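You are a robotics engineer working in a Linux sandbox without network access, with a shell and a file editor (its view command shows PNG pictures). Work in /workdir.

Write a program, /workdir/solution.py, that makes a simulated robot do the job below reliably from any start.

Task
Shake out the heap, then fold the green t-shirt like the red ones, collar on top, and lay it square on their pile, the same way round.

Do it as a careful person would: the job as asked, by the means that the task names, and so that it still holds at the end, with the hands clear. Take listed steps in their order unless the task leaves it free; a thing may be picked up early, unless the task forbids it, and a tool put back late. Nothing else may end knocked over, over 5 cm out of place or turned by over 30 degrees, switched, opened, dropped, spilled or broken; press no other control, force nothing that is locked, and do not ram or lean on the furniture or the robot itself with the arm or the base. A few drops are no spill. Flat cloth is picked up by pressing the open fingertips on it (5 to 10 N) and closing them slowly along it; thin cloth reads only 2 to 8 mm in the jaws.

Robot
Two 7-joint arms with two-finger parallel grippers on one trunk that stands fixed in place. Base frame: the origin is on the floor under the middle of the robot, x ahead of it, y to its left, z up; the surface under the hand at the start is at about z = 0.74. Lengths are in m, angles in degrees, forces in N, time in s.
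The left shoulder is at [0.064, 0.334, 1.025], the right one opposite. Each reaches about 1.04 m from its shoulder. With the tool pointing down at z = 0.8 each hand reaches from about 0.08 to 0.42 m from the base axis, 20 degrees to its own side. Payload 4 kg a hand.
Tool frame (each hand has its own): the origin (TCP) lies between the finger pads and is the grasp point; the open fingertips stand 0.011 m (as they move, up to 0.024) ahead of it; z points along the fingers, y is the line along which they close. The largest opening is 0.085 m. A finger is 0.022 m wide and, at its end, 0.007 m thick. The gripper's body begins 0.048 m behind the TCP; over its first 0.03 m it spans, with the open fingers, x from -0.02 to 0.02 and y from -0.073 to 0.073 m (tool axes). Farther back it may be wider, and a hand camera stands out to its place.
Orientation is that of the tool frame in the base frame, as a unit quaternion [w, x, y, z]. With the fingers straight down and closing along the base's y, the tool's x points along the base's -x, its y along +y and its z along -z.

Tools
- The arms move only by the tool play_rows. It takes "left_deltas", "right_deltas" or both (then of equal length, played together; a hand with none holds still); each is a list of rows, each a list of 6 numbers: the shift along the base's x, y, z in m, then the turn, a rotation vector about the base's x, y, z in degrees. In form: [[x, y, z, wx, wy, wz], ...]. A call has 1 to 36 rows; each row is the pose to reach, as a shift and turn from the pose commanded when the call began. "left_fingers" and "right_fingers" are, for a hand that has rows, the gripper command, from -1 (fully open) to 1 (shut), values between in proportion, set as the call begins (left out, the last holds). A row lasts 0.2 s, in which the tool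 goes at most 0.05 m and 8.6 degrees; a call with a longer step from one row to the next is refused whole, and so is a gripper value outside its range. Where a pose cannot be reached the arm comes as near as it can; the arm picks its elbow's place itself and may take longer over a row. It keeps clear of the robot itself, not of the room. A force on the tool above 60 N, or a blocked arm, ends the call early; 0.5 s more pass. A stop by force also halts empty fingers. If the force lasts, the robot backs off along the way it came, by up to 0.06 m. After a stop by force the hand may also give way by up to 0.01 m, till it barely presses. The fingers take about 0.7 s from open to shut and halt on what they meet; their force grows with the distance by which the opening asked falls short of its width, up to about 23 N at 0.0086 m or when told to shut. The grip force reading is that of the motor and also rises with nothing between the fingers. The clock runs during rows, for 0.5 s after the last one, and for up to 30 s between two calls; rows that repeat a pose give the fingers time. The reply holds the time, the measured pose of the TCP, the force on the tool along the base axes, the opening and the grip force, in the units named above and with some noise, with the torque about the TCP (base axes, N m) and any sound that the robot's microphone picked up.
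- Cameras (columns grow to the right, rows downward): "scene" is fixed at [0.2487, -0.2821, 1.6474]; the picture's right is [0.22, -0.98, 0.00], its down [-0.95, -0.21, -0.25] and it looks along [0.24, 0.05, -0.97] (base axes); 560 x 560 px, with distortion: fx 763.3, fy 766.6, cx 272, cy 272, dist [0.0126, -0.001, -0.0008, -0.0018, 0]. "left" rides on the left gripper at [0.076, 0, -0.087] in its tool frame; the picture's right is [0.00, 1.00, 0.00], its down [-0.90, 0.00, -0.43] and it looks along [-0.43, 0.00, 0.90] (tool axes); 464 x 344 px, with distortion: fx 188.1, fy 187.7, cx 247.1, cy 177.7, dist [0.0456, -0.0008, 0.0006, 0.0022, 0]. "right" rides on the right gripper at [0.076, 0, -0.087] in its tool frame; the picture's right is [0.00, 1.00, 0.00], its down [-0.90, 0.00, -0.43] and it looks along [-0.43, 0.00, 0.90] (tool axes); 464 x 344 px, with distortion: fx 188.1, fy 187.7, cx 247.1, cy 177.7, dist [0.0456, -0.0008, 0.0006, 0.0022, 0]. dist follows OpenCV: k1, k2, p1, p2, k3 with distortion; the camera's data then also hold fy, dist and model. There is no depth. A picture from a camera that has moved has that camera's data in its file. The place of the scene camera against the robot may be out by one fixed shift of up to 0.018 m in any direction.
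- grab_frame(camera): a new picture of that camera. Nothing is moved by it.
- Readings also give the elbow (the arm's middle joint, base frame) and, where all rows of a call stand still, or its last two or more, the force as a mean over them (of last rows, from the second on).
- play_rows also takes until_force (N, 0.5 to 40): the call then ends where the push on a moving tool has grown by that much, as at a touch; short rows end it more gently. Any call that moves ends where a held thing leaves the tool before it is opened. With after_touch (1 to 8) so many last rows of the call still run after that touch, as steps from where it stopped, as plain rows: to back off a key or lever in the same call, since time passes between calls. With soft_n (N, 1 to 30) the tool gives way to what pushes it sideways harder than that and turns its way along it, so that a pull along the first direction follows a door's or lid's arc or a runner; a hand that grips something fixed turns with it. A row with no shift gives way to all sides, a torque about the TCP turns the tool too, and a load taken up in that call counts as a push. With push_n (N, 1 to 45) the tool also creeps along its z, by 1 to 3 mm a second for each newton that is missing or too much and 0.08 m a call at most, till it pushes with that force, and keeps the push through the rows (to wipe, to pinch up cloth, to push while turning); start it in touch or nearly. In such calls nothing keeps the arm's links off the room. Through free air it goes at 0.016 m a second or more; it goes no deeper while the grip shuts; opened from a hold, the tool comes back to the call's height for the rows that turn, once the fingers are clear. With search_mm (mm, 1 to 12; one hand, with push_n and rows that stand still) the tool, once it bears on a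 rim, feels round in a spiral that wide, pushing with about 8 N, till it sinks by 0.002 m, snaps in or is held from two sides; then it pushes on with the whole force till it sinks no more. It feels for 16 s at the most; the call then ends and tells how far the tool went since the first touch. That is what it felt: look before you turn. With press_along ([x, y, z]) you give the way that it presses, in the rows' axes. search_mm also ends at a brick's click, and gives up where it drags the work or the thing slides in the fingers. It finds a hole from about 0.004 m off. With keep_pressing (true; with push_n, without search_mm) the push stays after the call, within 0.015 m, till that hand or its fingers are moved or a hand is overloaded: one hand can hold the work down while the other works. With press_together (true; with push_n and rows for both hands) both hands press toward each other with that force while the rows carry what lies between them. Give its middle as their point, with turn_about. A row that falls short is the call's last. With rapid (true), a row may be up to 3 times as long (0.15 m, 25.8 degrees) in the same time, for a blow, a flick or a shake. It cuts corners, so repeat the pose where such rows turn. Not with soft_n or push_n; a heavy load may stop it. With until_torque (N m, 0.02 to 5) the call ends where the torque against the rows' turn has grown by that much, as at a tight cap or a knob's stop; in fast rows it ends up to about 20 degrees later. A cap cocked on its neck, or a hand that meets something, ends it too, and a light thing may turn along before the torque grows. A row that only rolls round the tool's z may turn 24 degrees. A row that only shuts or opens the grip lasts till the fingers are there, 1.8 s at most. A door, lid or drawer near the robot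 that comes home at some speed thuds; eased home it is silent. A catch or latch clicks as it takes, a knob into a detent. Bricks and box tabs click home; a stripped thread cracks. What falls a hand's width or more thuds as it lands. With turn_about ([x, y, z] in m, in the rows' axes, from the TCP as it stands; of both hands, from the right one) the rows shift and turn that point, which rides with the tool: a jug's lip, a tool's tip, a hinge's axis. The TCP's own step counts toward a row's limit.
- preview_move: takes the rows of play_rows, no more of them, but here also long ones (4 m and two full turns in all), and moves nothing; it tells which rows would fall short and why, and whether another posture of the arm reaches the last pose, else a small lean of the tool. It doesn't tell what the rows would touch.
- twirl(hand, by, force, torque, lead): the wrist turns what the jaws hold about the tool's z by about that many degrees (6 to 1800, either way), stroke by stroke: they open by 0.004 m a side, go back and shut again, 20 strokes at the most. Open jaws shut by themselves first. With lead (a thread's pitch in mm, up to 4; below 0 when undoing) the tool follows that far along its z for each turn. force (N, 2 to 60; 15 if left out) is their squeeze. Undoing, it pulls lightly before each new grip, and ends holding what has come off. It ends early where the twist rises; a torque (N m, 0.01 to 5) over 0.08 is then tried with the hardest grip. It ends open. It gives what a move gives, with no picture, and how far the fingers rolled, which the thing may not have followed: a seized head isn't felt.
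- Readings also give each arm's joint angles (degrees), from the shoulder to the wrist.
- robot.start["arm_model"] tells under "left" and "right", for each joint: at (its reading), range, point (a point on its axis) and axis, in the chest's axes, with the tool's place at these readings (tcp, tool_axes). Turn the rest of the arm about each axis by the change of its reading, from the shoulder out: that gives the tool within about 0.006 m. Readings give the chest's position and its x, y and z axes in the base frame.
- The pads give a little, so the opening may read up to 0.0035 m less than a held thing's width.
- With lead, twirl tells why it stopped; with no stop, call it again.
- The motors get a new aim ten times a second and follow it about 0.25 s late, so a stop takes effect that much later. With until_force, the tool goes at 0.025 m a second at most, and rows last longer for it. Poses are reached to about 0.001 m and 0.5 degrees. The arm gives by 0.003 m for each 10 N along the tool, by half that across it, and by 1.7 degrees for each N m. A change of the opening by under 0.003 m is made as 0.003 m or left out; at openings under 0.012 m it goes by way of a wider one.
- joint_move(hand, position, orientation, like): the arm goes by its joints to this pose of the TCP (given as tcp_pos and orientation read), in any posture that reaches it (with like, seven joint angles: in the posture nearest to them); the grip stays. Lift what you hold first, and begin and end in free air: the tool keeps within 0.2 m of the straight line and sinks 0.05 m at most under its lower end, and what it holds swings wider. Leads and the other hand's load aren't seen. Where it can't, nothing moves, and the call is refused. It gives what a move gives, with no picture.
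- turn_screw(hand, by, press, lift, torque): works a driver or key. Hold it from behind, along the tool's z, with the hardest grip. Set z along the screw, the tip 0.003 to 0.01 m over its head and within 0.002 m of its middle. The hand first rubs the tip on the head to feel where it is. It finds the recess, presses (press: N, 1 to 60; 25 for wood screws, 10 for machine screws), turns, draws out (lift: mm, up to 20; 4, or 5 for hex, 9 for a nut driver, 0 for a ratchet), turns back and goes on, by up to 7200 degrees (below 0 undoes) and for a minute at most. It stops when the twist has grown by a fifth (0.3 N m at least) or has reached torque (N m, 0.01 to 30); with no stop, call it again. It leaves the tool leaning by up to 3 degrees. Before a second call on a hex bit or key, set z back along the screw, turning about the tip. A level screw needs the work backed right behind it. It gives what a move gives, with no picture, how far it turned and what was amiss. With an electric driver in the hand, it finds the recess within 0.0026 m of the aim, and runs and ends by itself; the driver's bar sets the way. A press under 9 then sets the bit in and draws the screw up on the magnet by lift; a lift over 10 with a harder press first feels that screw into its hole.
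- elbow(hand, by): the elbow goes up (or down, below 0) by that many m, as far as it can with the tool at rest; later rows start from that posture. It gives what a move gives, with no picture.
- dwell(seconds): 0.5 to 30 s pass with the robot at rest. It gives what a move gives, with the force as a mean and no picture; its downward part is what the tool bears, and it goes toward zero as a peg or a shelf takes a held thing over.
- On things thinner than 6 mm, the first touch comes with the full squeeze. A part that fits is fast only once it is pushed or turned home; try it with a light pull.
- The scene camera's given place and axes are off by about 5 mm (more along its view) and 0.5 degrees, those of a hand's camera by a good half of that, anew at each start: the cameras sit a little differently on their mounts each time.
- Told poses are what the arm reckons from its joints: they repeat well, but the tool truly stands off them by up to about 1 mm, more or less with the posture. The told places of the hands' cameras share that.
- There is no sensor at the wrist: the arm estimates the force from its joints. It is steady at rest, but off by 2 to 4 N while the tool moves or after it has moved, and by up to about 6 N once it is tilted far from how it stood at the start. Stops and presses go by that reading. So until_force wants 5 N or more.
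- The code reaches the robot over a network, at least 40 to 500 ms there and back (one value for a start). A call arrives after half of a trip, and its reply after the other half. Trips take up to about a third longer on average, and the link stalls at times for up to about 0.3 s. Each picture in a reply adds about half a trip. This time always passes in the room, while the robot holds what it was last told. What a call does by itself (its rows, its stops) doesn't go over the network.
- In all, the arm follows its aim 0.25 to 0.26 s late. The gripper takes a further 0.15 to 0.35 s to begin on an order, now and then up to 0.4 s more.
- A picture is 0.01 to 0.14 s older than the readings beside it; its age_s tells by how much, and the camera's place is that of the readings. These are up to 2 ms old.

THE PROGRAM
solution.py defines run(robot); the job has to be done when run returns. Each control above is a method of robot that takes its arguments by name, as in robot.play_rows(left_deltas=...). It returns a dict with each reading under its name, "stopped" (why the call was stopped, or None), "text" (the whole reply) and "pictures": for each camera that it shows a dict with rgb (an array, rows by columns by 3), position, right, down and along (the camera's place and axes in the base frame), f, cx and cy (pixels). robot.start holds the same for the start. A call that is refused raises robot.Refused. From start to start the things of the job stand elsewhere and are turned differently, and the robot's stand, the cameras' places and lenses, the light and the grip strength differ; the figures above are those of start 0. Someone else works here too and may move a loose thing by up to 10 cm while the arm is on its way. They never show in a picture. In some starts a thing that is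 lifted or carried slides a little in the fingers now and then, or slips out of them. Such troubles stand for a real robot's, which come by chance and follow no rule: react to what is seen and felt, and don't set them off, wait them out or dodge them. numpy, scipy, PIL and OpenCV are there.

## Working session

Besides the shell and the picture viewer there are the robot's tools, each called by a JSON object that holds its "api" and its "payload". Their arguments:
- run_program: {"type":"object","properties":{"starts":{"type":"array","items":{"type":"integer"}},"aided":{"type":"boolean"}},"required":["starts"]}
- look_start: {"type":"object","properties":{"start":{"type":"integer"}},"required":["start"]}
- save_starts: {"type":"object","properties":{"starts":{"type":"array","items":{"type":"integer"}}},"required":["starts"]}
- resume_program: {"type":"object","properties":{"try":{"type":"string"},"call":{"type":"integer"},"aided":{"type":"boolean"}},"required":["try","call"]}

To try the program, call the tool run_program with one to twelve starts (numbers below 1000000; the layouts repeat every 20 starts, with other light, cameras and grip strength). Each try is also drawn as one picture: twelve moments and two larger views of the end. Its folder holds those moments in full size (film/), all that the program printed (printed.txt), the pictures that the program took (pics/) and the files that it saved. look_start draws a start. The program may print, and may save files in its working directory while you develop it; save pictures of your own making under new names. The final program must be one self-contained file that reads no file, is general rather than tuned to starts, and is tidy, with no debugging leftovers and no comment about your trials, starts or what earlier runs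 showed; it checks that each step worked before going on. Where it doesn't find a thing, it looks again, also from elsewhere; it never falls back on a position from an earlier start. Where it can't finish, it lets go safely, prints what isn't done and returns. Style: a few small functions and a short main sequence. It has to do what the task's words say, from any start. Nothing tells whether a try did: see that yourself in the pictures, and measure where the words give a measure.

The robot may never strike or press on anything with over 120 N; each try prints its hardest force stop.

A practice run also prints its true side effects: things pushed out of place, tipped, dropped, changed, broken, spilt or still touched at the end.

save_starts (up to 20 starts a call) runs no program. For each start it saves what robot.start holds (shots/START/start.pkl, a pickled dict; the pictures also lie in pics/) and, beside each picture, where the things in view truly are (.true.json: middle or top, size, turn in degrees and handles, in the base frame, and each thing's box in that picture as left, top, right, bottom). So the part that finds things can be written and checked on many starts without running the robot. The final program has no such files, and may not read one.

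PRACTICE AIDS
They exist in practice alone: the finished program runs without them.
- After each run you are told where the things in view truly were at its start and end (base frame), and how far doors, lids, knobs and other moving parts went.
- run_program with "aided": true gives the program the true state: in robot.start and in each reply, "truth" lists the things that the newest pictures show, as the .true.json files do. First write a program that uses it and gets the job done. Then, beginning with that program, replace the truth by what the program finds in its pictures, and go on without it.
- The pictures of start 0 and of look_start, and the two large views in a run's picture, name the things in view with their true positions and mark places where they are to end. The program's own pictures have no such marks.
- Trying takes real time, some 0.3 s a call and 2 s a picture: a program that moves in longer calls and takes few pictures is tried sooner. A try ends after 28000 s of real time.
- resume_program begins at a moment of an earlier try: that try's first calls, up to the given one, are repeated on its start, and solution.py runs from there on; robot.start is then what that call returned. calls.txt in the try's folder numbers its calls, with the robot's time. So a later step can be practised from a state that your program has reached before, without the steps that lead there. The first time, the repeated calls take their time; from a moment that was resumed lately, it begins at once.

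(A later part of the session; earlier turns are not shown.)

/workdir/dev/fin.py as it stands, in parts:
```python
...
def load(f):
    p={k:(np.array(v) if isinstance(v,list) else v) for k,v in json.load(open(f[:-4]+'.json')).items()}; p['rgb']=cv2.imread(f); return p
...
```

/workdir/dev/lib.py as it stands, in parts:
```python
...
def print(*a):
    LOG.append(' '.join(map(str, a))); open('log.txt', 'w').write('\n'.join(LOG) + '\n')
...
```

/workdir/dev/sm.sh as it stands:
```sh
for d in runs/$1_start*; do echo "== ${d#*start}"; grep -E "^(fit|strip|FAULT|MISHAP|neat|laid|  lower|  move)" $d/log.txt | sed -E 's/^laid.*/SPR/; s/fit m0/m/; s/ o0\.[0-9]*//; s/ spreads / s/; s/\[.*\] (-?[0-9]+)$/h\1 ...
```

```bash
cd /workdir; for d in runs/034_start*; do echo "== $d"; grep -E "^(hemend|side|MISHAP|result|neat|  G)" $d/log.txt; grep -E "^carry" $d/log.txt | head -1 | cut -c1-220; done; cat dev/fin.py | head -60
```

```text
== runs/034_start160
hemend [89, 154]
side1 [87, 86, 83, 80, 79, 78, 78, 80] m 0.52
hemend [69, 103]
side2 [174, 171, 164, 160, 157, 157, 158, 162] slope -2.2 print 1
  G hem [[35, 26, 5], [48, -10, 12]] slv [[33, 11, 4], [40, 25, 3]] neck [101, -11, 6] top 42 open 0.28 cor [[-108, 83, 20], [-113, -77, 15], [102, -95, 10], [85, 103, -1]]
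result [ 1. -1. -4. 10.]
neat size 9 off 7 loose 12
carry t=185.0 real=2098 | l [0.496, -0.336, 0.301, 98.0, 21.0, -43.0] gap 0.0068 F [0.1, -3.1, -0.2] | r [0.512, -0.452, 0.306, 98.0, -3.0, 21.0] gap 0.0068 F [-1.3, 3.4, -1.9]
== runs/034_start162
== runs/034_start163
hemend [94, 152]
side1 [92, 92, 90, 88, 88, 87, 85, 85] m 0.47
hemend [84, 111]
side2 [183, 180, 175, 176, 178, 178, 177, 181] slope -1.5 print 1
  G hem [[40, 34, 6], [45, -36, 3]] slv [[33, -16, 8], [37, 7, 1]] neck [104, -10, 1] top 39 open 0.31 cor [[-107, -88, 22], [100, -106, 6], [91, 104, -3], [-113, 84, 19]]
result [ 5.  8. -2.  9.]
neat size 17 off 5 loose 9
carry t=174.0 real=1969 | l [0.498, -0.341, 0.299, 97.0, 21.0, -45.0] gap 0.0076 F [-2.4, -6.2, -1.6] | r [0.514, -0.459, 0.305, 97.0, -3.0, 20.0] gap 0.0068 F [0.8, 3.8, -1.3]
== runs/034_start166
hemend [111, 155]
side1 [73, 71, 70, 70, 71, 72, 86, 106] m 0.50
hemend [99, 98]
side2 [171, 168, 164, 161, 160, 160, 173, 195] slope -5.2 print -3
  G hem [[56, 32, 8], [46, -30, 7]] slv [[32, -6, 3], [22, 22, 1]] neck [96, 5, 1] top 45 open 0.28 cor [[-112, 68, 14], [-114, -83, 20], [101, -84, 9], [82, 106, -8]]
result [ 4. -9. -3. 13.]
neat size 4 off 5 loose 10
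carry t=177.4 real=1950 | l [0.485, -0.321, 0.301, 102.0, 20.0, -38.0] gap 0.0072 F [3.1, -4.1, 0.7] | r [0.511, -0.435, 0.305, 102.0, -5.0, 20.0] gap 0.0067 F [-1.9, 2.3, -2.3]
== runs/034_start167
hemend [111, 154]
side1 [83, 83, 82, 81, 81, 81, 80, 83] m 0.49
hemend [102, 98]
side2 [172, 171, 166, 164, 165, 162, 159, 160] slope -3.4 print 2
  G hem [[77, 64, 4], [39, -40, 10]] slv [[33, -27, 7], [15, 3, 14]] neck [97, -9, 1] top 43 open 0.27 cor [[-105, -90, 10], [91, -96, 4], [93, 84, 15], [-102, 82, 16]]
result [ -1.   4. -10.  -5.]
neat size 11 off 6 loose 6
carry t=193.0 real=2158 | l [0.504, -0.324, 0.303, 101.0, 22.0, -40.0] gap 0.0064 F [0.0, -5.6, 1.4] | r [0.527, -0.438, 0.306, 102.0, -4.0, 20.0] gap 0.0061 F [0.0, 4.9, -1.2]
== runs/034_start168
hemend [115, 155]
side1 [78, 79, 79, 79, 79, 80, 80, 91] m 0.53
hemend [103, 115]
side2 [168, 171, 167, 167, 168, 168, 165, 179] slope -4.4 print -6
  G hem [[65, 50, 7], [46, -31, 14]] slv [[16, -23, 3], [16, 7, 7]] neck [93, 11, 1] top 45 open 0.26 cor [[-108, -82, 10], [92, -74, 5], [96, 87, 13], [-106, 89, 21]]
result [ -0.  -4. -11.   5.]
neat size 12 off 3 loose 14
MISHAP end the fold is not neat
carry t=227.0 real=2281 | l [0.502, -0.322, 0.299, 104.0, 21.0, -39.0] gap 0.0082 F [2.8, -3.9, -1.3] | r [0.529, -0.436, 0.306, 104.0, -5.0, 20.0] gap 0.0070 F [0.1, 4.4, -1.6]
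== runs/034_start169
hemend [75, 154]
side1 [79, 76, 73, 72, 71, 69, 70, 71] m 0.53
hemend [69, 103]
side2 [174, 172, 167, 165, 164, 162, 162, 160] slope -2.2 print 1
  G hem [[36, 37, 4], [46, -24, 16]] slv [[41, 5, 1], [51, 19, 1]] neck [114, -5, 0] top 35 open 0.32 cor [[-113, 83, 18], [-113, -80, 21], [103, -101, 12], [88, 118, -8]]
result [ 2.  5.  6. 18.]
neat size 23 off 3 loose 14
MISHAP end the fold is not neat
carry t=173.7 real=1914 | l [0.495, -0.33, 0.299, 100.0, 21.0, -41.0] gap 0.0058 F [-0.1, -2.2, -0.5] | r [0.515, -0.448, 0.304, 100.0, -4.0, 20.0] gap 0.0065 F [-0.2, 2.0, -1.8]
== runs/034_start172
hemend [101, 154]
side1 [86, 88, 87, 85, 85, 85, 86, 88] m 0.47
hemend [89, 98]
side2 [176, 177, 174, 172, 171, 171, 172, 174] slope -3.3 print -0
  G hem [[67, 50, 4], [50, -22, 16]] slv [[35, -11, 1], [20, 10, 5]] neck [107, 0, 1] top 41 open 0.29 cor [[-111, 82, 21], [-104, -95, 17], [108, -83, 14], [88, 105, 3]]
result [ 3. -6. -2.  9.]
neat size 3 off 8 loose 8
carry t=189.1 real=2093 | l [0.5, -0.324, 0.3, 99.0, 21.0, -42.0] gap 0.0063 F [-2.3, -3.5, -2.2] | r [0.519, -0.443, 0.305, 99.0, -4.0, 21.0] gap 0.0059 F [1.2, 2.9, -0.8]
== runs/034_start174
hemend [80, 154]
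side1 [75, 77, 78, 76, 76, 75, 76, 79] m 0.48
hemend [73, 101]
side2 [166, 169, 168, 167, 168, 167, 167, 170] slope -3.2 print 3
  G hem [[42, 37, 11], [76, -80, 4]] slv [[19, -18, 4], [18, 37, 13]] neck [96, -1, 4] top 44 open 0.28 cor [[-108, -84, 11], [99, -79, 6], [89, 88, 10], [-108, 86, 20]]
result [-4.  7. -3.  2.]
neat size 9 off 0 loose 7
carry t=201.0 real=2246 | l [0.496, -0.333, 0.302, 101.0, 21.0, -41.0] gap 0.0082 F [-1.2, -5.6, -1.6] | r [0.518, -0.447, 0.304, 102.0, -4.0, 20.0] gap 0.0066 F [-2.0, 6.2, -3.4]
== runs/034_start176
hemend [108, 155]
side1 [85, 87, 88, 88, 89, 89, 91, 92] m 0.50
hemend [100, 92]
side2 [171, 172, 168, 168, 170, 171, 173, 176] slope -4.9 print 7
  G hem [[63, 66, 5], [18, -19, 9]] slv [[42, -22, 7], [46, 11, 6]] neck [116, 3, -5] top 43 open 0.3 cor [[-106, 85, 12], [-110, -88, 20], [119, -84, 5], [94, 104, 7]]
result [-2.  4. 16.  6.]
neat size 14 off 15 loose 10
carry t=238.2 real=2442 | l [0.493, -0.322, 0.302, 97.0, 20.0, -41.0] gap 0.0065 F [-0.5, -3.4, -0.2] | r [0.508, -0.441, 0.306, 97.0, -2.0, 20.0] gap 0.0061 F [1.2, 0.8, 0.4]
== runs/034_start177
hemend [88, 154]
side1 [92, 92, 90, 88, 87, 85, 85, 85] m 0.48
hemend [81, 91]
side2 [182, 182, 178, 175, 172, 168, 164, 163] slope -2.4 print 11
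  G hem [[55, 76, 5], [25, -15, 3]] slv [[38, -9, 2], [32, 10, 1]] neck [116, -14, -4] top 40 open 0.31 cor [[-101, -98, 18], [112, -100, 10], [92, 99, 10], [-108, 82, 21]]
result [-1.  9.  9.  6.]
neat size 15 off 20 loose 9
carry t=219.8 real=2351 | l [0.507, -0.327, 0.303, 97.0, 21.0, -44.0] gap 0.0060 F [-0.2, -3.5, 0.5] | r [0.522, -0.442, 0.306, 98.0, -3.0, 20.0] gap 0.0067 F [0.6, 0.7, -2.7]
== runs/034_start179
hemend [97, 153]
side1 [78, 78, 79, 78, 80, 83, 85, 86] m 0.47
hemend [88, 106]
side2 [167, 170, 170, 170, 171, 173, 175, 177] slope -4.7 print -4
  G hem [[40, 37, 4], [44, -39, 5]] slv [[44, 4, 13], [15, 19, 11]] neck [106, 0, 1] top 42 open 0.29 cor [[-113, 88, 18], [-111, -82, 24], [99, -90, 4], [107, 87, 10]]
result [ 1. -2.  4.  2.]
neat size 5 off 6 loose 6
carry t=236.4 real=2450 | l [0.498, -0.334, 0.3, 98.0, 21.0, -43.0] gap 0.0065 F [0.9, -5.4, -2.7] | r [0.517, -0.449, 0.305, 99.0, -3.0, 20.0] gap 0.0072 F [-2.1, 0.5, -1.1]
# fin.py end RUN | fin.py seq RUN start : plan views rebuilt from the pictures of a final build
import sys,json,glob,numpy as np,cv2,os
g={}; exec(open('/workdir/src/a_base.py').read().split('class Arms')[0]+''.join(l for l in open('/workdir/src/b_see.py') if '#dbg' not in l),g)
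def load(f):
    p={k:(np.array(v) if isinstance(v,list) else v) for k,v in json.load(open(f[:-4]+'.json')).items()}; p['rgb']=cv2.imread(f); return p
def warp(p,P,z):
    u,v=g['project'](p,np.dstack([P,np.full(P.shape[:2],z)])); return cv2.remap(p['rgb'],u.astype(np.float32),v.astype(np.float32),cv2.INTER_CUBIC)
def sheet(ims,n):
    while len(ims)%n: ims.append(np.zeros_like(ims[0]))
    cv2.imwrite('/tmp/a.png',np.vstack([np.hstack(ims[i:i+n]) for i in range(0,len(ims),n)]))
if __name__=='__main__':
  ims=[]
  if sys.argv[1]=='end':
    for d in sorted(glob.glob('runs/%s_start*'%sys.argv[2]),key=lambda d:int(d.split('start')[1])):
        n=int(d.split('start')[1]); T=sum([json.load(open(f))['things'] for f in glob.glob('shots/%d/pics/*.true.json'%(n%20))],[])
        R=[t for t in T if 'red t-' in t['name'] and t['centre'][2]>0.76][0]; c=np.array(R['centre']); F=g['Frame'](c[:2],R['yaw']+90)
        u,v=np.meshgrid(np.arange(300),np.arange(320)); P=F.place(np.dstack([(160-v)*.001,(150-u)*.001]))
        m=warp(load(sorted(glob.glob(d+'/pics/*_left.png'))[-1]),P,0.792)
        G=g['is_green'](m[...,::-1]); G=g['patches'](g['grow'](g['grow'](G,30),-30)|G)[0]; i,j=np.nonzero(G)
        print(n,'edges near %d far %d right %d left %d'%(i.max()-160-114,160-i.min()-114,j.max()-150-94,150-j.min()-94),'size',np.ptp(i)-229,np.ptp(j)-189)
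        cv2.rectangle(m,(150-94,160-114),(150+94,160+114),(255,255,255),1); cv2.putText(m,str(n),(3,14),0,0.5,(255,0,0),1); ims.append(m)
    sheet(ims,4)
  else:
    u,v=np.meshgrid(np.arange(240),np.arange(200)); P=np.dstack([0.92-v*.0037,0.0-u*.0037])
    for n in sys.argv[3].split(','):
      for f in sorted(glob.glob('runs/%s_start%s/pics/*t.png'%(sys.argv[2],n))):
        b=os.path.basename(f)
        if b.startswith('000'): continue
        m=warp(load(f),P,0.743); cv2.putText(m,n+' '+b[:5],(3,14),0,0.5,(255,0,0),1); ims.append(m)
    sheet(ims,int(os.environ.get('COLS',7)))
```

```bash
cd /workdir; sh dev/sm.sh 034 | cut -c1-200 | head -120
```

```text
== 160
m.16 a0.02 t.01 e.00 u0 s0 h57|strip .42 .89|m.52 a0.10 t.00 e.93 u1 s0 h174|SPR|m.75 a0.13 t.89 e.95 u1 s1 h189|neat size 9 off 7 loose 12
== 162
m.16 a0.02 t.00 e.00 u0 s0 h239|strip .38 .85|m.27 a0.04 t.00 e.16 u0 s0 h234|m.35 a0.09 t.00 e.51 u0 s0 h178|SPR|m.43 a0.10 t.18 e.32 u0 s1 h303|SPR|m.29 a0.10 t.03 e.51 u1 s2 h194|strip .41 .87|m.50
== 163
m.14 a0.02 t.00 e.04 u0 s0 h187|strip .42 .90|  move ['left', 'right'] speed 1.0 miss .01 None [[65.5, 32.3, 21.3, 4|m.54 a0.10 t.00 e.94 u1 s0 h172|SPR|m.71 a0.13 t.92 e.91 u1 s1 h187|neat size 17 of
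== 166
m.17 a0.02 t.00 e.04 u0 s0 h95|strip .46 .83|m.52 a0.10 t.00 e.75 u0 s0 h175|SPR|m.71 a0.13 t.93 e.89 u1 s1 h192|neat size 4 off 5 loose 10
== 167
m.16 a0.02 t.01 e.00 u0 s0 h56|strip .35 .97|strip .40 .86|m.54 a0.10 t.00 e.97 u1 s0 h172|SPR|m.74 a0.13 t.92 e.96 u1 s1 h190|neat size 11 off 6 loose 6
== 168
m.14 a0.02 t.00 e.05 u0 s0 h186|strip .44 .80|m.51 a0.09 t.89 e.00 u0 s0 h35|m.48 a0.10 t.00 e.80 u0 s0 h178|SPR|m.67 a0.13 t.88 e.81 u1 s1 h193|neat size 12 off 3 loose 14|MISHAP end the fold is not 
== 169
m.16 a0.02 t.00 e.00 u0 s0 h235|strip .42 .85|m.53 a0.09 t.00 e.97 u0 s0 h176|SPR|m.73 a0.13 t.85 e.97 u1 s1 h190|  move ['left', 'right'] speed 1.0 miss .01 None [[64.4, 44.3, -2.2, 1|  move ['left',
== 172
m.16 a0.02 t.00 e.00 u0 s0 h56|strip .43 .88|  move ['left', 'right'] speed 1.0 miss .01 None [[51.3, 32.6, -10.3, |m.52 a0.09 t.96 e.00 u0 s0 h39|m.52 a0.10 t.00 e.95 u0 s0 h179|SPR|m.70 a0.13 t.88 e
== 174
m.16 a0.02 t.10 e.00 u0 s0 h28|strip .44 .92|strip .44 .87|m.58 a0.10 t.96 e.00 u0 s0 h34|m.55 a0.10 t.00 e.94 u0 s0 h178|SPR|m.70 a0.13 t.95 e.91 u1 s1 h191|neat size 9 off 0 loose 7
== 176
m.16 a0.02 t.00 e.00 u0 s0 h57|strip .43 .93|strip .44 .88|m.52 a0.09 t.93 e.00 u0 s0 h40|m.52 a0.10 t.00 e.96 u0 s0 h179|SPR|m.73 a0.13 t.92 e.95 u1 s1 h190|neat size 14 off 15 loose 10
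== 177
m.16 a0.02 t.01 e.00 u0 s0 h53|strip .42 .86|m.50 a0.09 t.94 e.00 u0 s0 h38|m.52 a0.09 t.00 e.97 u0 s0 h182|SPR|m.73 a0.13 t.94 e.97 u1 s1 h189|neat size 15 off 20 loose 9
== 179
m.15 a0.02 t.00 e.04 u0 s0 h186|strip .37 .90|m.49 a0.10 t.00 e.93 u1 s0 h178|SPR|m.61 a0.13 t.90 e.76 u1 s1 h189|m.45 a0.10 t.00 e.93 u1 s1 h176|SPR|m.61 a0.13 t.89 e.75 u1 s2 h189|neat size 5 off 6 
```

```bash
cd /workdir; cat dev/ev.py; python dev/ev.py 034; sh dev/sm.sh 034 | grep -A1 "== 162"
```

```text
import sys,re,ast,json,numpy as np,glob,cv2
# ev.py run : the last truth of each start in the frame of the pile as it stood at the start, and a sheet of end views
ims=[]
for d in sorted(glob.glob('runs/%s_start*'%sys.argv[1]),key=lambda d:int(d.split('start')[1])):
    n=int(d.split('start')[1]); T=sum([json.load(open(f))['things'] for f in glob.glob('shots/%d/pics/*.true.json'%(n%20))],[])
    R=[t for t in T if 'red t-' in t['name'] and t['centre'][2]>0.76][0]
    L=open(d+'/log.txt').read().splitlines()
    c=np.array(R['centre']); h=np.radians(R['yaw']+90); A=np.array([[np.cos(h),np.sin(h),0],[-np.sin(h),np.cos(h),0],[0,0,1]])
    loc=lambda p:(1000*(np.array(p)-[c[0],c[1],0.782])@A.T).round().astype(int)
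    gaps=[ '%.1f'%(1000*float(g)) for l in [l for l in L if l.startswith('up')][-2:] for g in re.findall(r'gap (\S+)',l)]
    print(n,'gaps',*gaps,'res',*[l[7:].replace('.','') for l in L if l.startswith('result')][-3:],'fits',sum(l.startswith('fit') for l in L),[l[:60] for l in L if 'MISHAP' in l or l.startswith('  lower')])
    tr=[l for l in L if l.startswith('   truth')]
    if tr:
        own,neck,op,top,cor=ast.literal_eval('['+re.sub(r'(\]|\d) (?=[\[\d])',r'\1,',tr[-1][9:])+']'); C=loc(cor)[:,:2]; C=sorted(C.tolist(),key=lambda q:(q[0]>0,q[1]))
        print('    hem',*loc(own[:2])[:,:2].tolist(),'neck',loc(neck).tolist(),'top %d'%(1000*(top-.782)),'cor',*C)
    E=sorted(glob.glob(d+'/raw*_end.png'))
    if E:
        im=cv2.imread(E[-1]); s=0.001; u,v=np.meshgrid(np.arange(280),np.arange(300)); P=c[:2]+np.dstack([(150-v)*s,(140-u)*s])@A[:2,:2]
        m=cv2.remap(im,((0.4-P[...,1])/0.002).astype(np.float32),((1.1-P[...,0])/0.002).astype(np.float32),cv2.INTER_CUBIC)
        cv2.rectangle(m,(140-94,150-114),(140+94,150+114),(255,255,255),1); cv2.putText(m,str(n),(3,14),0,0.5,(255,0,0),1); ims.append(m)
while len(ims)%4: ims.append(np.zeros_like(ims[0]))
cv2.imwrite('/tmp/a.png',np.vstack([np.hstack(ims[i:i+4]) for i in range(0,len(ims),4)]))
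160 gaps 4.0 4.0 3.6 4.0 res [ 1 -1 -4 10] fits 3 []
    hem [35, 28] [47, -8] neck [101, -9, 6] top 41 cor [-115, -73] [-107, 87] [100, -93] [85, 105]
162 gaps res fits 8 []
    hem [-128, -286] [158, -303] neck [39, -706, -40] top -14 cor [-158, -658] [-128, -286] [152, -684] [171, -299]
163 gaps 3.6 3.2 3.2 3.2 res [ 5  8 -2  9] fits 3 []
    hem [37, 36] [42, -34] neck [102, -9, 1] top 38 cor [-109, -87] [-116, 84] [98, -104] [88, 105]
166 gaps 4.1 3.2 2.9 2.9 res [ 4 -9 -3 13] fits 3 []
    hem [54, 39] [43, -23] neck [94, 12, 1] top 44 cor [-117, -74] [-114, 77] [97, -78] [80, 113]
167 gaps 3.5 3.5 4.5 4.0 res [ -1   4 -10  -5] fits 3 []
    hem [76, 65] [38, -38] neck [95, -8, 1] top 42 cor [-106, -89] [-103, 84] [89, -95] [92, 85]
168 gaps 3.1 3.5 3.1 3.1 res [ -0  -4 -11   5] fits 4 ['MISHAP end the fold is not neat']
    hem [66, 52] [47, -28] neck [94, 14, 1] top 44 cor [-107, -80] [-105, 91] [94, -71] [97, 90]
169 gaps 3.6 3.6 3.6 3.2 res [ 2  5  6 18] fits 3 ['MISHAP end the fold is not neat']
    hem [38, 39] [47, -23] neck [115, -5, 0] top 34 cor [-113, -75] [-110, 88] [102, -101] [92, 118]
172 gaps 3.6 3.6 2.6 3.3 res [ 3 -6 -2  9] fits 4 []
    hem [61, 51] [43, -21] neck [100, 0, 1] top 40 cor [-113, -91] [-117, 86] [100, -83] [83, 106]
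174 gaps 3.9 3.5 3.5 3.1 res [-4  7 -3  2] fits 4 []
    hem [46, 38] [78, -80] neck [99, -1, 4] top 43 cor [-105, -83] [-104, 88] [102, -79] [93, 88]
176 gaps 3.7 3.7 3.1 4.4 res [-2  4 16  6] fits 4 []
    hem [65, 65] [20, -21] neck [118, 2, -5] top 42 cor [-107, -91] [-104, 82] [122, -85] [96, 102]
177 gaps 4.5 3.5 3.5 3.5 res [-1  9  9  6] fits 4 []
    hem [56, 79] [27, -12] neck [117, -11, -4] top 39 cor [-99, -96] [-107, 85] [114, -97] [93, 102]
179 gaps 3.2 3.2 3.2 3.6 res [ 1 -2  4  2] fits 5 []
    hem [44, 37] [48, -38] neck [110, -1, 1] top 41 cor [-108, -80] [-109, 90] [102, -90] [112, 87]
== 162
m.16 a0.02 t.00 e.00 u0 s0 h239|strip .38 .85|m.27 a0.04 t.00 e.16 u0 s0 h234|m.35 a0.09 t.00 e.51 u0 s0 h178|SPR|m.43 a0.10 t.18 e.32 u0 s1 h303|SPR|m.29 a0.10 t.03 e.51 u1 s2 h194|strip .41 .87|m.50 a0.09 t.00 e.87 u0 s0 h179|SPR|m.73 a0.13 t.93 e.85 u0 s1 h192|m.59 a0.12 t.84 e.85 u0 s0 h92
```

View /tmp/a.png

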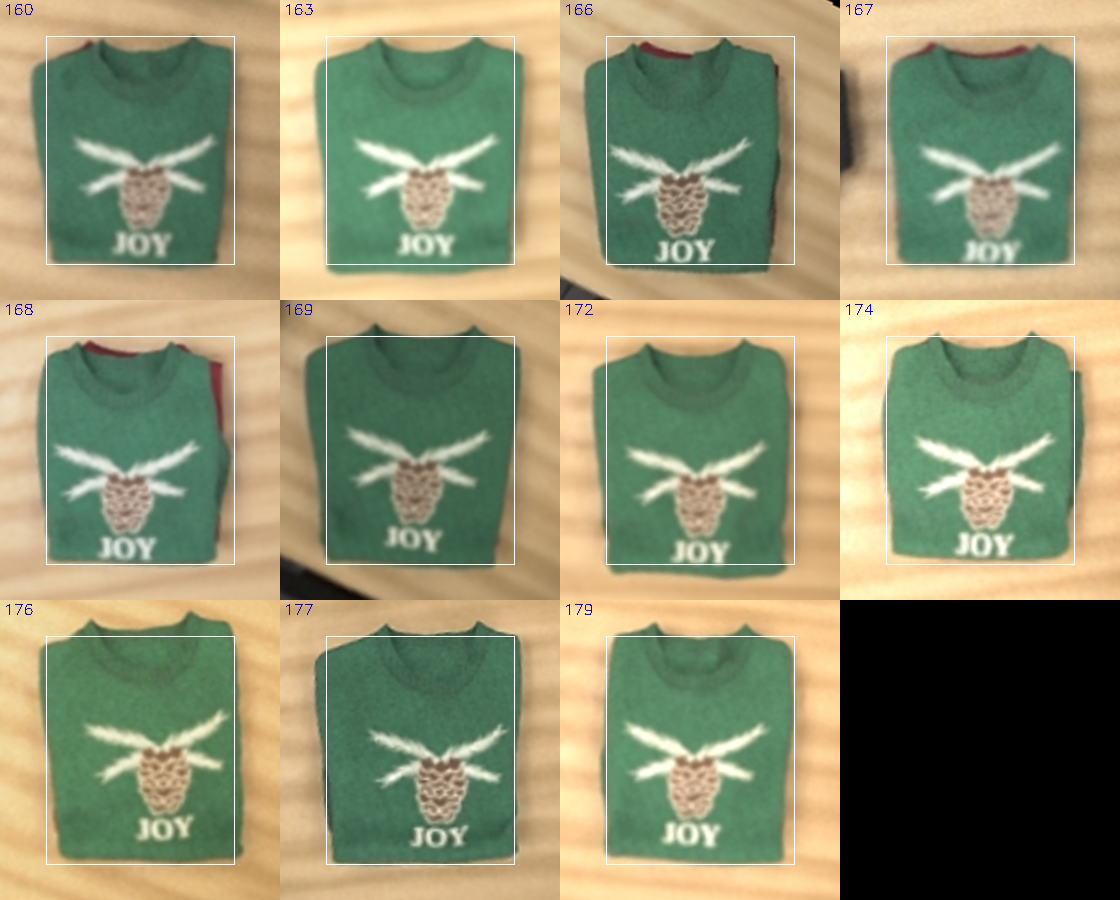

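```bash
cd /workdir; python - <<'E'
import cv2,glob,numpy as np
rows=[]
for n in (169,160,168,179):
    F=sorted(glob.glob('runs/034_start%d/raw*_survey.png'%n))[-3:]+sorted(glob.glob('runs/034_start%d/raw*_end.png'%n))[-1:]
    r=[cv2.imread(f)[130:430,270:570] for f in F[:3]]+[cv2.imread(F[3])[200:500,50:350]]
    r=[x.copy() for x in r]; cv2.putText(r[0],str(n),(3,14),0,0.5,(255,0,0),1); rows.append(np.hstack(r))
cv2.imwrite('/tmp/a.png',np.vstack(rows))
E
for n in 169 160 168 179 166 167; do echo == $n; grep -E "^(pressed|shut|carry)" runs/034_start$n/log.txt | tail -5 | cut -c1-210; done
```

```text
== 169
pressed t=168.6 real=1846 | l [0.499, -0.34, 0.003, 103.0, 5.0, -23.0] gap 0.0612 F [-2.1, 1.3, 6.7] | r [0.518, -0.448, -0.001, 100.0, -0.0, -0.0] gap 0.0612 F [-1.8, -1.0, 7.7]
shut t=171.3 real=1881 | l [0.501, -0.343, 0.008, 103.0, 6.0, -24.0] gap 0.0058 F [0.2, -2.2, 9.3] | r [0.52, -0.448, 0.004, 100.0, 0.0, 0.0] gap 0.0068 F [-0.2, -0.2, 8.6]
carry t=173.7 real=1914 | l [0.495, -0.33, 0.299, 100.0, 21.0, -41.0] gap 0.0058 F [-0.1, -2.2, -0.5] | r [0.515, -0.448, 0.304, 100.0, -4.0, 20.0] gap 0.0065 F [-0.2, 2.0, -1.8]
carry t=176.4 real=1947 | l [0.472, 0.095, 0.309, 114.0, 18.0, -41.0] gap 0.0058 F [-0.1, -1.6, -2.6] | r [0.519, -0.014, 0.311, 113.0, -8.0, 19.0] gap 0.0065 F [-0.1, 0.8, -0.3]
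carry t=179.6 real=2003 | l [0.268, 0.006, 0.057, 114.0, 6.0, -14.0] gap 0.0058 F [1.6, -2.1, -0.9] | r [0.315, -0.104, 0.056, 114.0, -4.0, 11.0] gap 0.0065 F [0.9, 0.2, -0.5]
== 160
pressed t=179.6 real=2006 | l [0.497, -0.345, 0.004, 97.0, 4.0, -26.0] gap 0.0612 F [-1.6, 1.9, 7.9] | r [0.513, -0.452, -0.001, 99.0, 0.0, -0.0] gap 0.0608 F [-1.2, 0.6, 8.3]
shut t=182.4 real=2058 | l [0.497, -0.347, 0.008, 98.0, 4.0, -27.0] gap 0.0072 F [-1.8, -0.4, 8.1] | r [0.515, -0.453, 0.004, 98.0, 0.0, -0.0] gap 0.0072 F [-0.5, -0.2, 8.4]
carry t=185.0 real=2098 | l [0.496, -0.336, 0.301, 98.0, 21.0, -43.0] gap 0.0068 F [0.1, -3.1, -0.2] | r [0.512, -0.452, 0.306, 98.0, -3.0, 21.0] gap 0.0068 F [-1.3, 3.4, -1.9]
carry t=187.7 real=2130 | l [0.617, 0.061, 0.309, 96.0, 12.0, -46.0] gap 0.0068 F [-1.5, -3.3, -0.5] | r [0.631, -0.054, 0.309, 96.0, 7.0, 21.0] gap 0.0068 F [-0.9, 2.3, -1.4]
carry t=190.9 real=2178 | l [0.398, 0.04, 0.058, 97.0, 2.0, -15.0] gap 0.0068 F [2.2, -2.2, 1.8] | r [0.41, -0.081, 0.057, 96.0, -1.0, 12.0] gap 0.0068 F [1.4, 3.0, 0.5]
== 168
pressed t=221.3 real=2220 | l [0.506, -0.331, 0.003, 104.0, 6.0, -23.0] gap 0.0616 F [0.6, 1.9, 8.2] | r [0.531, -0.436, -0.001, 103.0, 0.0, -0.0] gap 0.0608 F [0.9, 0.1, 7.4]
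shut t=224.4 real=2253 | l [0.507, -0.332, 0.008, 103.0, 6.0, -23.0] gap 0.0086 F [2.2, -1.3, 8.1] | r [0.532, -0.437, 0.004, 103.0, 0.0, -0.0] gap 0.0074 F [1.3, 0.0, 7.8]
carry t=227.0 real=2281 | l [0.502, -0.322, 0.299, 104.0, 21.0, -39.0] gap 0.0082 F [2.8, -3.9, -1.3] | r [0.529, -0.436, 0.306, 104.0, -5.0, 20.0] gap 0.0070 F [0.1, 4.4, -1.6]
carry t=230.0 real=2312 | l [0.574, 0.097, 0.31, 80.0, -8.0, -43.0] gap 0.0074 F [1.4, -3.4, -1.8] | r [0.555, -0.018, 0.311, 80.0, 5.0, 20.0] gap 0.0070 F [1.0, 3.4, -0.1]
carry t=233.3 real=2347 | l [0.356, 0.138, 0.057, 81.0, -2.0, -15.0] gap 0.0082 F [2.7, -3.3, 2.2] | r [0.336, 0.018, 0.057, 80.0, 2.0, 12.0] gap 0.0070 F [3.0, 2.7, 0.9]
== 179
pressed t=231.6 real=2402 | l [0.502, -0.342, 0.004, 98.0, 3.0, -26.0] gap 0.0608 F [0.6, 0.5, 8.2] | r [0.519, -0.452, -0.001, 99.0, 0.0, -0.0] gap 0.0600 F [-2.4, -1.7, 7.5]
shut t=234.1 real=2427 | l [0.503, -0.344, 0.009, 99.0, 4.0, -27.0] gap 0.0072 F [1.1, 0.5, 8.3] | r [0.52, -0.452, 0.004, 99.0, 1.0, -0.0] gap 0.0072 F [-2.9, -2.9, 8.8]
carry t=236.4 real=2450 | l [0.498, -0.334, 0.3, 98.0, 21.0, -43.0] gap 0.0065 F [0.9, -5.4, -2.7] | r [0.517, -0.449, 0.305, 99.0, -3.0, 20.0] gap 0.0072 F [-2.1, 0.5, -1.1]
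carry t=238.9 real=2471 | l [0.566, 0.06, 0.31, 94.0, 4.0, -47.0] gap 0.0065 F [0.6, -6.5, 0.4] | r [0.575, -0.056, 0.31, 94.0, -0.0, 21.0] gap 0.0072 F [0.1, 2.2, -2.0]
carry t=242.0 real=2502 | l [0.347, 0.047, 0.058, 94.0, 1.0, -15.0] gap 0.0065 F [2.2, -2.7, 2.6] | r [0.354, -0.073, 0.058, 94.0, -0.0, 12.0] gap 0.0072 F [0.5, 0.0, -0.3]
== 166
pressed t=172.5 real=1875 | l [0.489, -0.33, 0.003, 102.0, 4.0, -21.0] gap 0.0603 F [0.4, 3.2, 8.6] | r [0.513, -0.435, -0.001, 102.0, 0.0, 0.0] gap 0.0603 F [-1.1, -0.5, 8.1]
shut t=175.1 real=1916 | l [0.491, -0.331, 0.007, 102.0, 5.0, -21.0] gap 0.0075 F [2.0, -0.7, 9.4] | r [0.514, -0.436, 0.004, 102.0, 1.0, -0.0] gap 0.0067 F [-1.3, -0.8, 8.0]
carry t=177.4 real=1950 | l [0.485, -0.321, 0.301, 102.0, 20.0, -38.0] gap 0.0072 F [3.1, -4.1, 0.7] | r [0.511, -0.435, 0.305, 102.0, -5.0, 20.0] gap 0.0067 F [-1.9, 2.3, -2.3]
carry t=180.5 real=1994 | l [0.581, 0.142, 0.309, 114.0, 17.0, -38.0] gap 0.0072 F [2.7, -3.3, 0.5] | r [0.628, 0.035, 0.309, 114.0, 7.0, 26.0] gap 0.0067 F [-2.9, 2.2, -1.5]
carry t=183.5 real=2043 | l [0.38, 0.051, 0.058, 115.0, 6.0, -13.0] gap 0.0072 F [4.1, -0.3, 2.1] | r [0.428, -0.06, 0.057, 114.0, -5.0, 11.0] gap 0.0067 F [-1.9, 1.7, -0.6]
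== 167
pressed t=185.1 real=2056 | l [0.506, -0.333, 0.003, 103.0, 6.0, -24.0] gap 0.0608 F [-1.5, -0.3, 8.1] | r [0.528, -0.44, -0.001, 101.0, -0.0, -0.0] gap 0.0605 F [0.2, 0.6, 8.4]
shut t=190.7 real=2126 | l [0.506, -0.335, 0.008, 103.0, 6.0, -24.0] gap 0.0067 F [-1.1, -3.3, 8.0] | r [0.529, -0.441, 0.005, 101.0, 0.0, 0.0] gap 0.0061 F [1.9, 1.1, 8.0]
carry t=193.0 real=2158 | l [0.504, -0.324, 0.303, 101.0, 22.0, -40.0] gap 0.0064 F [0.0, -5.6, 1.4] | r [0.527, -0.438, 0.306, 102.0, -4.0, 20.0] gap 0.0061 F [0.0, 4.9, -1.2]
carry t=195.6 real=2190 | l [0.541, 0.104, 0.311, 84.0, -5.0, -44.0] gap 0.0064 F [-2.3, -6.6, -0.3] | r [0.53, -0.012, 0.31, 83.0, 2.0, 20.0] gap 0.0061 F [0.9, 3.3, 0.9]
carry t=198.7 real=2227 | l [0.322, 0.131, 0.056, 84.0, -2.0, -15.0] gap 0.0067 F [0.5, -3.1, 4.7] | r [0.309, 0.01, 0.057, 84.0, 1.0, 12.0] gap 0.0061 F [2.7, 2.8, 0.9]
```

View /tmp/a.png

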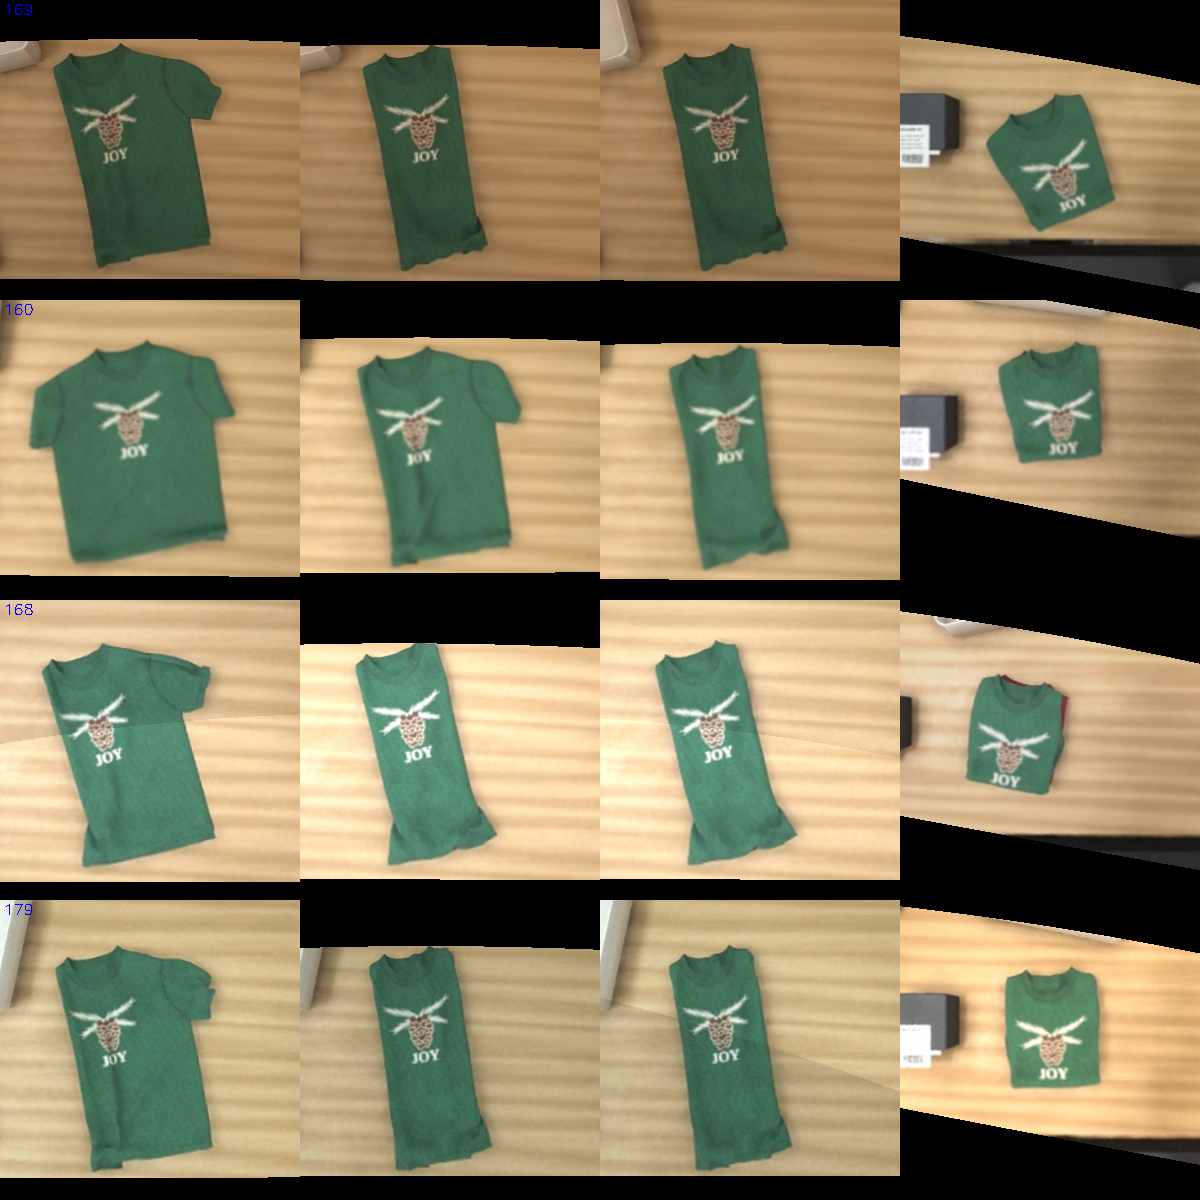

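View /workdir/runs/034_start166/film.png

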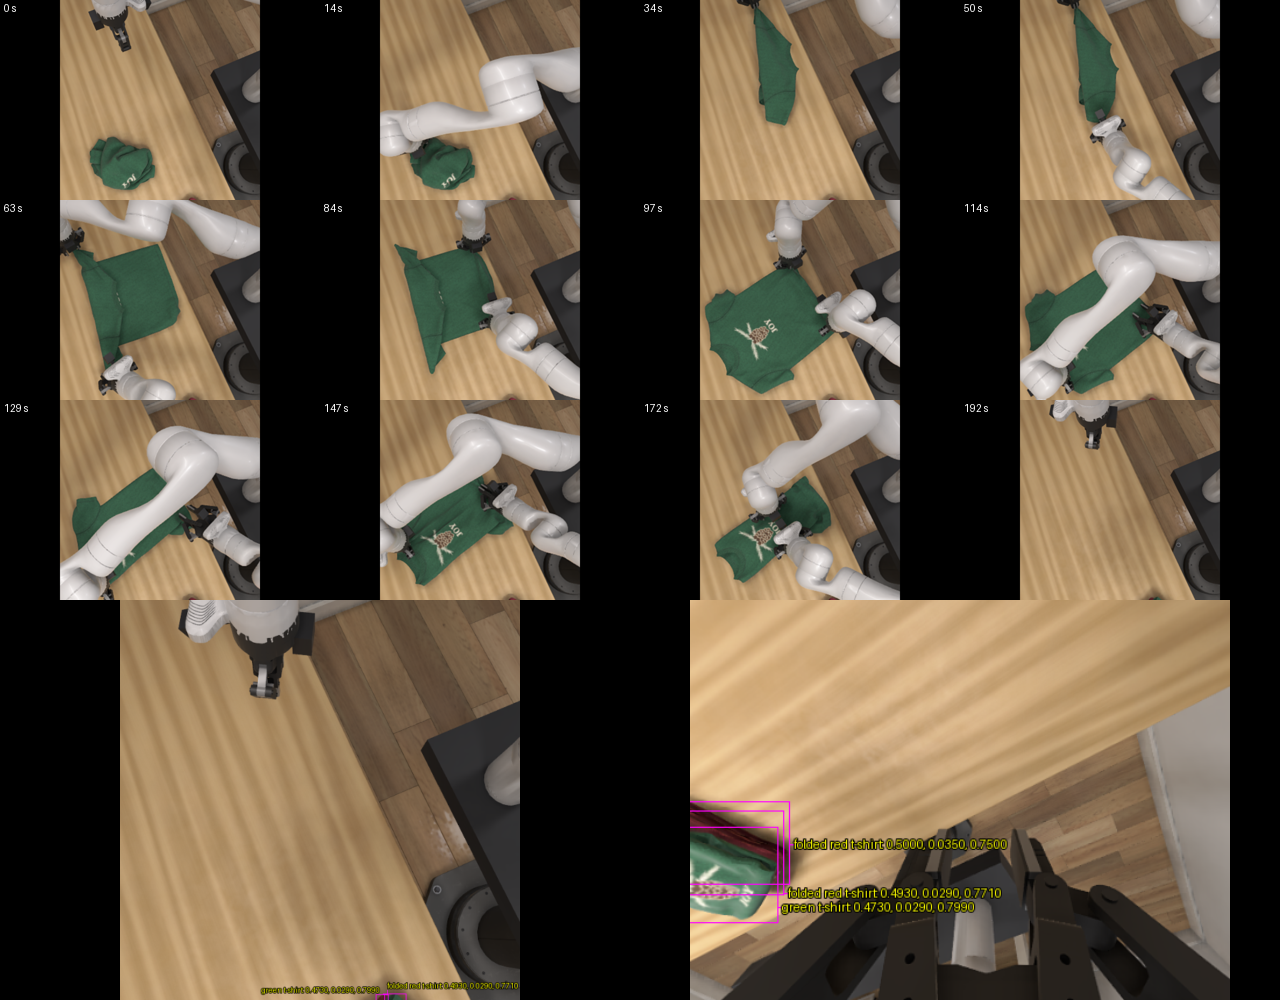

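```bash
cd /workdir; ls runs/034_start166/film; for r in 022 024 025 033; do echo $r $(grep -h "^  G" runs/${r}_start*/log.txt 2>/dev/null | sed 's/.*top \([0-9-]*\) .*/\1/' | tr '\n' ' '); done; python - <<'E'
import json,glob
for f in glob.glob('shots/0/pics/*.true.json'):
    for t in json.load(open(f))['things']:
        if 'red t-' in t['name']: print(t)
    break
E
```

```text
00_0s.png
01_14s.png
02_34s.png
03_50s.png
04_63s.png
05_84s.png
06_97s.png
07_114s.png
08_129s.png
09_147s.png
10_172s.png
11_192s.png
022
024 65 16 24 36 70 17 36 36 39 23 24 35 19 33 24 32 42 42 16 34 53 45 58 41 16 31 42 20 26 38 38 18 28 42 25 33 37 37 31 26 37
025 16 26 35 18 29 36 22 33 31 19 29 36 16 35 39 24 35 44 23 26 34 24 34 40 19 28 35
033 39 38 38 39 41 42 38 38 40 42
{'name': 'folded red t-shirt', 'centre': [0.497, -0.013, 0.771], 'size': [0.189, 0.229, 0.021], 'yaw': -83.0, 'tilt': 0, 'foot_top_z': [0.761, 0.782], 'box': [21, 137, 192, 314]}
{'name': 'folded red t-shirt', 'centre': [0.509, -0.004, 0.75], 'size': [0.189, 0.229, 0.021], 'yaw': -86.0, 'tilt': 0, 'foot_top_z': [0.738, 0.762], 'box': [20, 164, 192, 290]}
```

```bash
cd /workdir; python - <<'E'
import cv2,glob,numpy as np
ims=[]
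for n in (176,177,174,169):
    im=cv2.imread('runs/034_start%d/film.png'%n)[600:1000,690:1230]
    ims.append(cv2.resize(im[130:380,0:260],None,fx=2.2,fy=2.2,interpolation=cv2.INTER_CUBIC))
cv2.imwrite('/tmp/a.png',np.vstack([np.hstack(ims[:2]),np.hstack(ims[2:])]))
E
```

```text
(no output)
```

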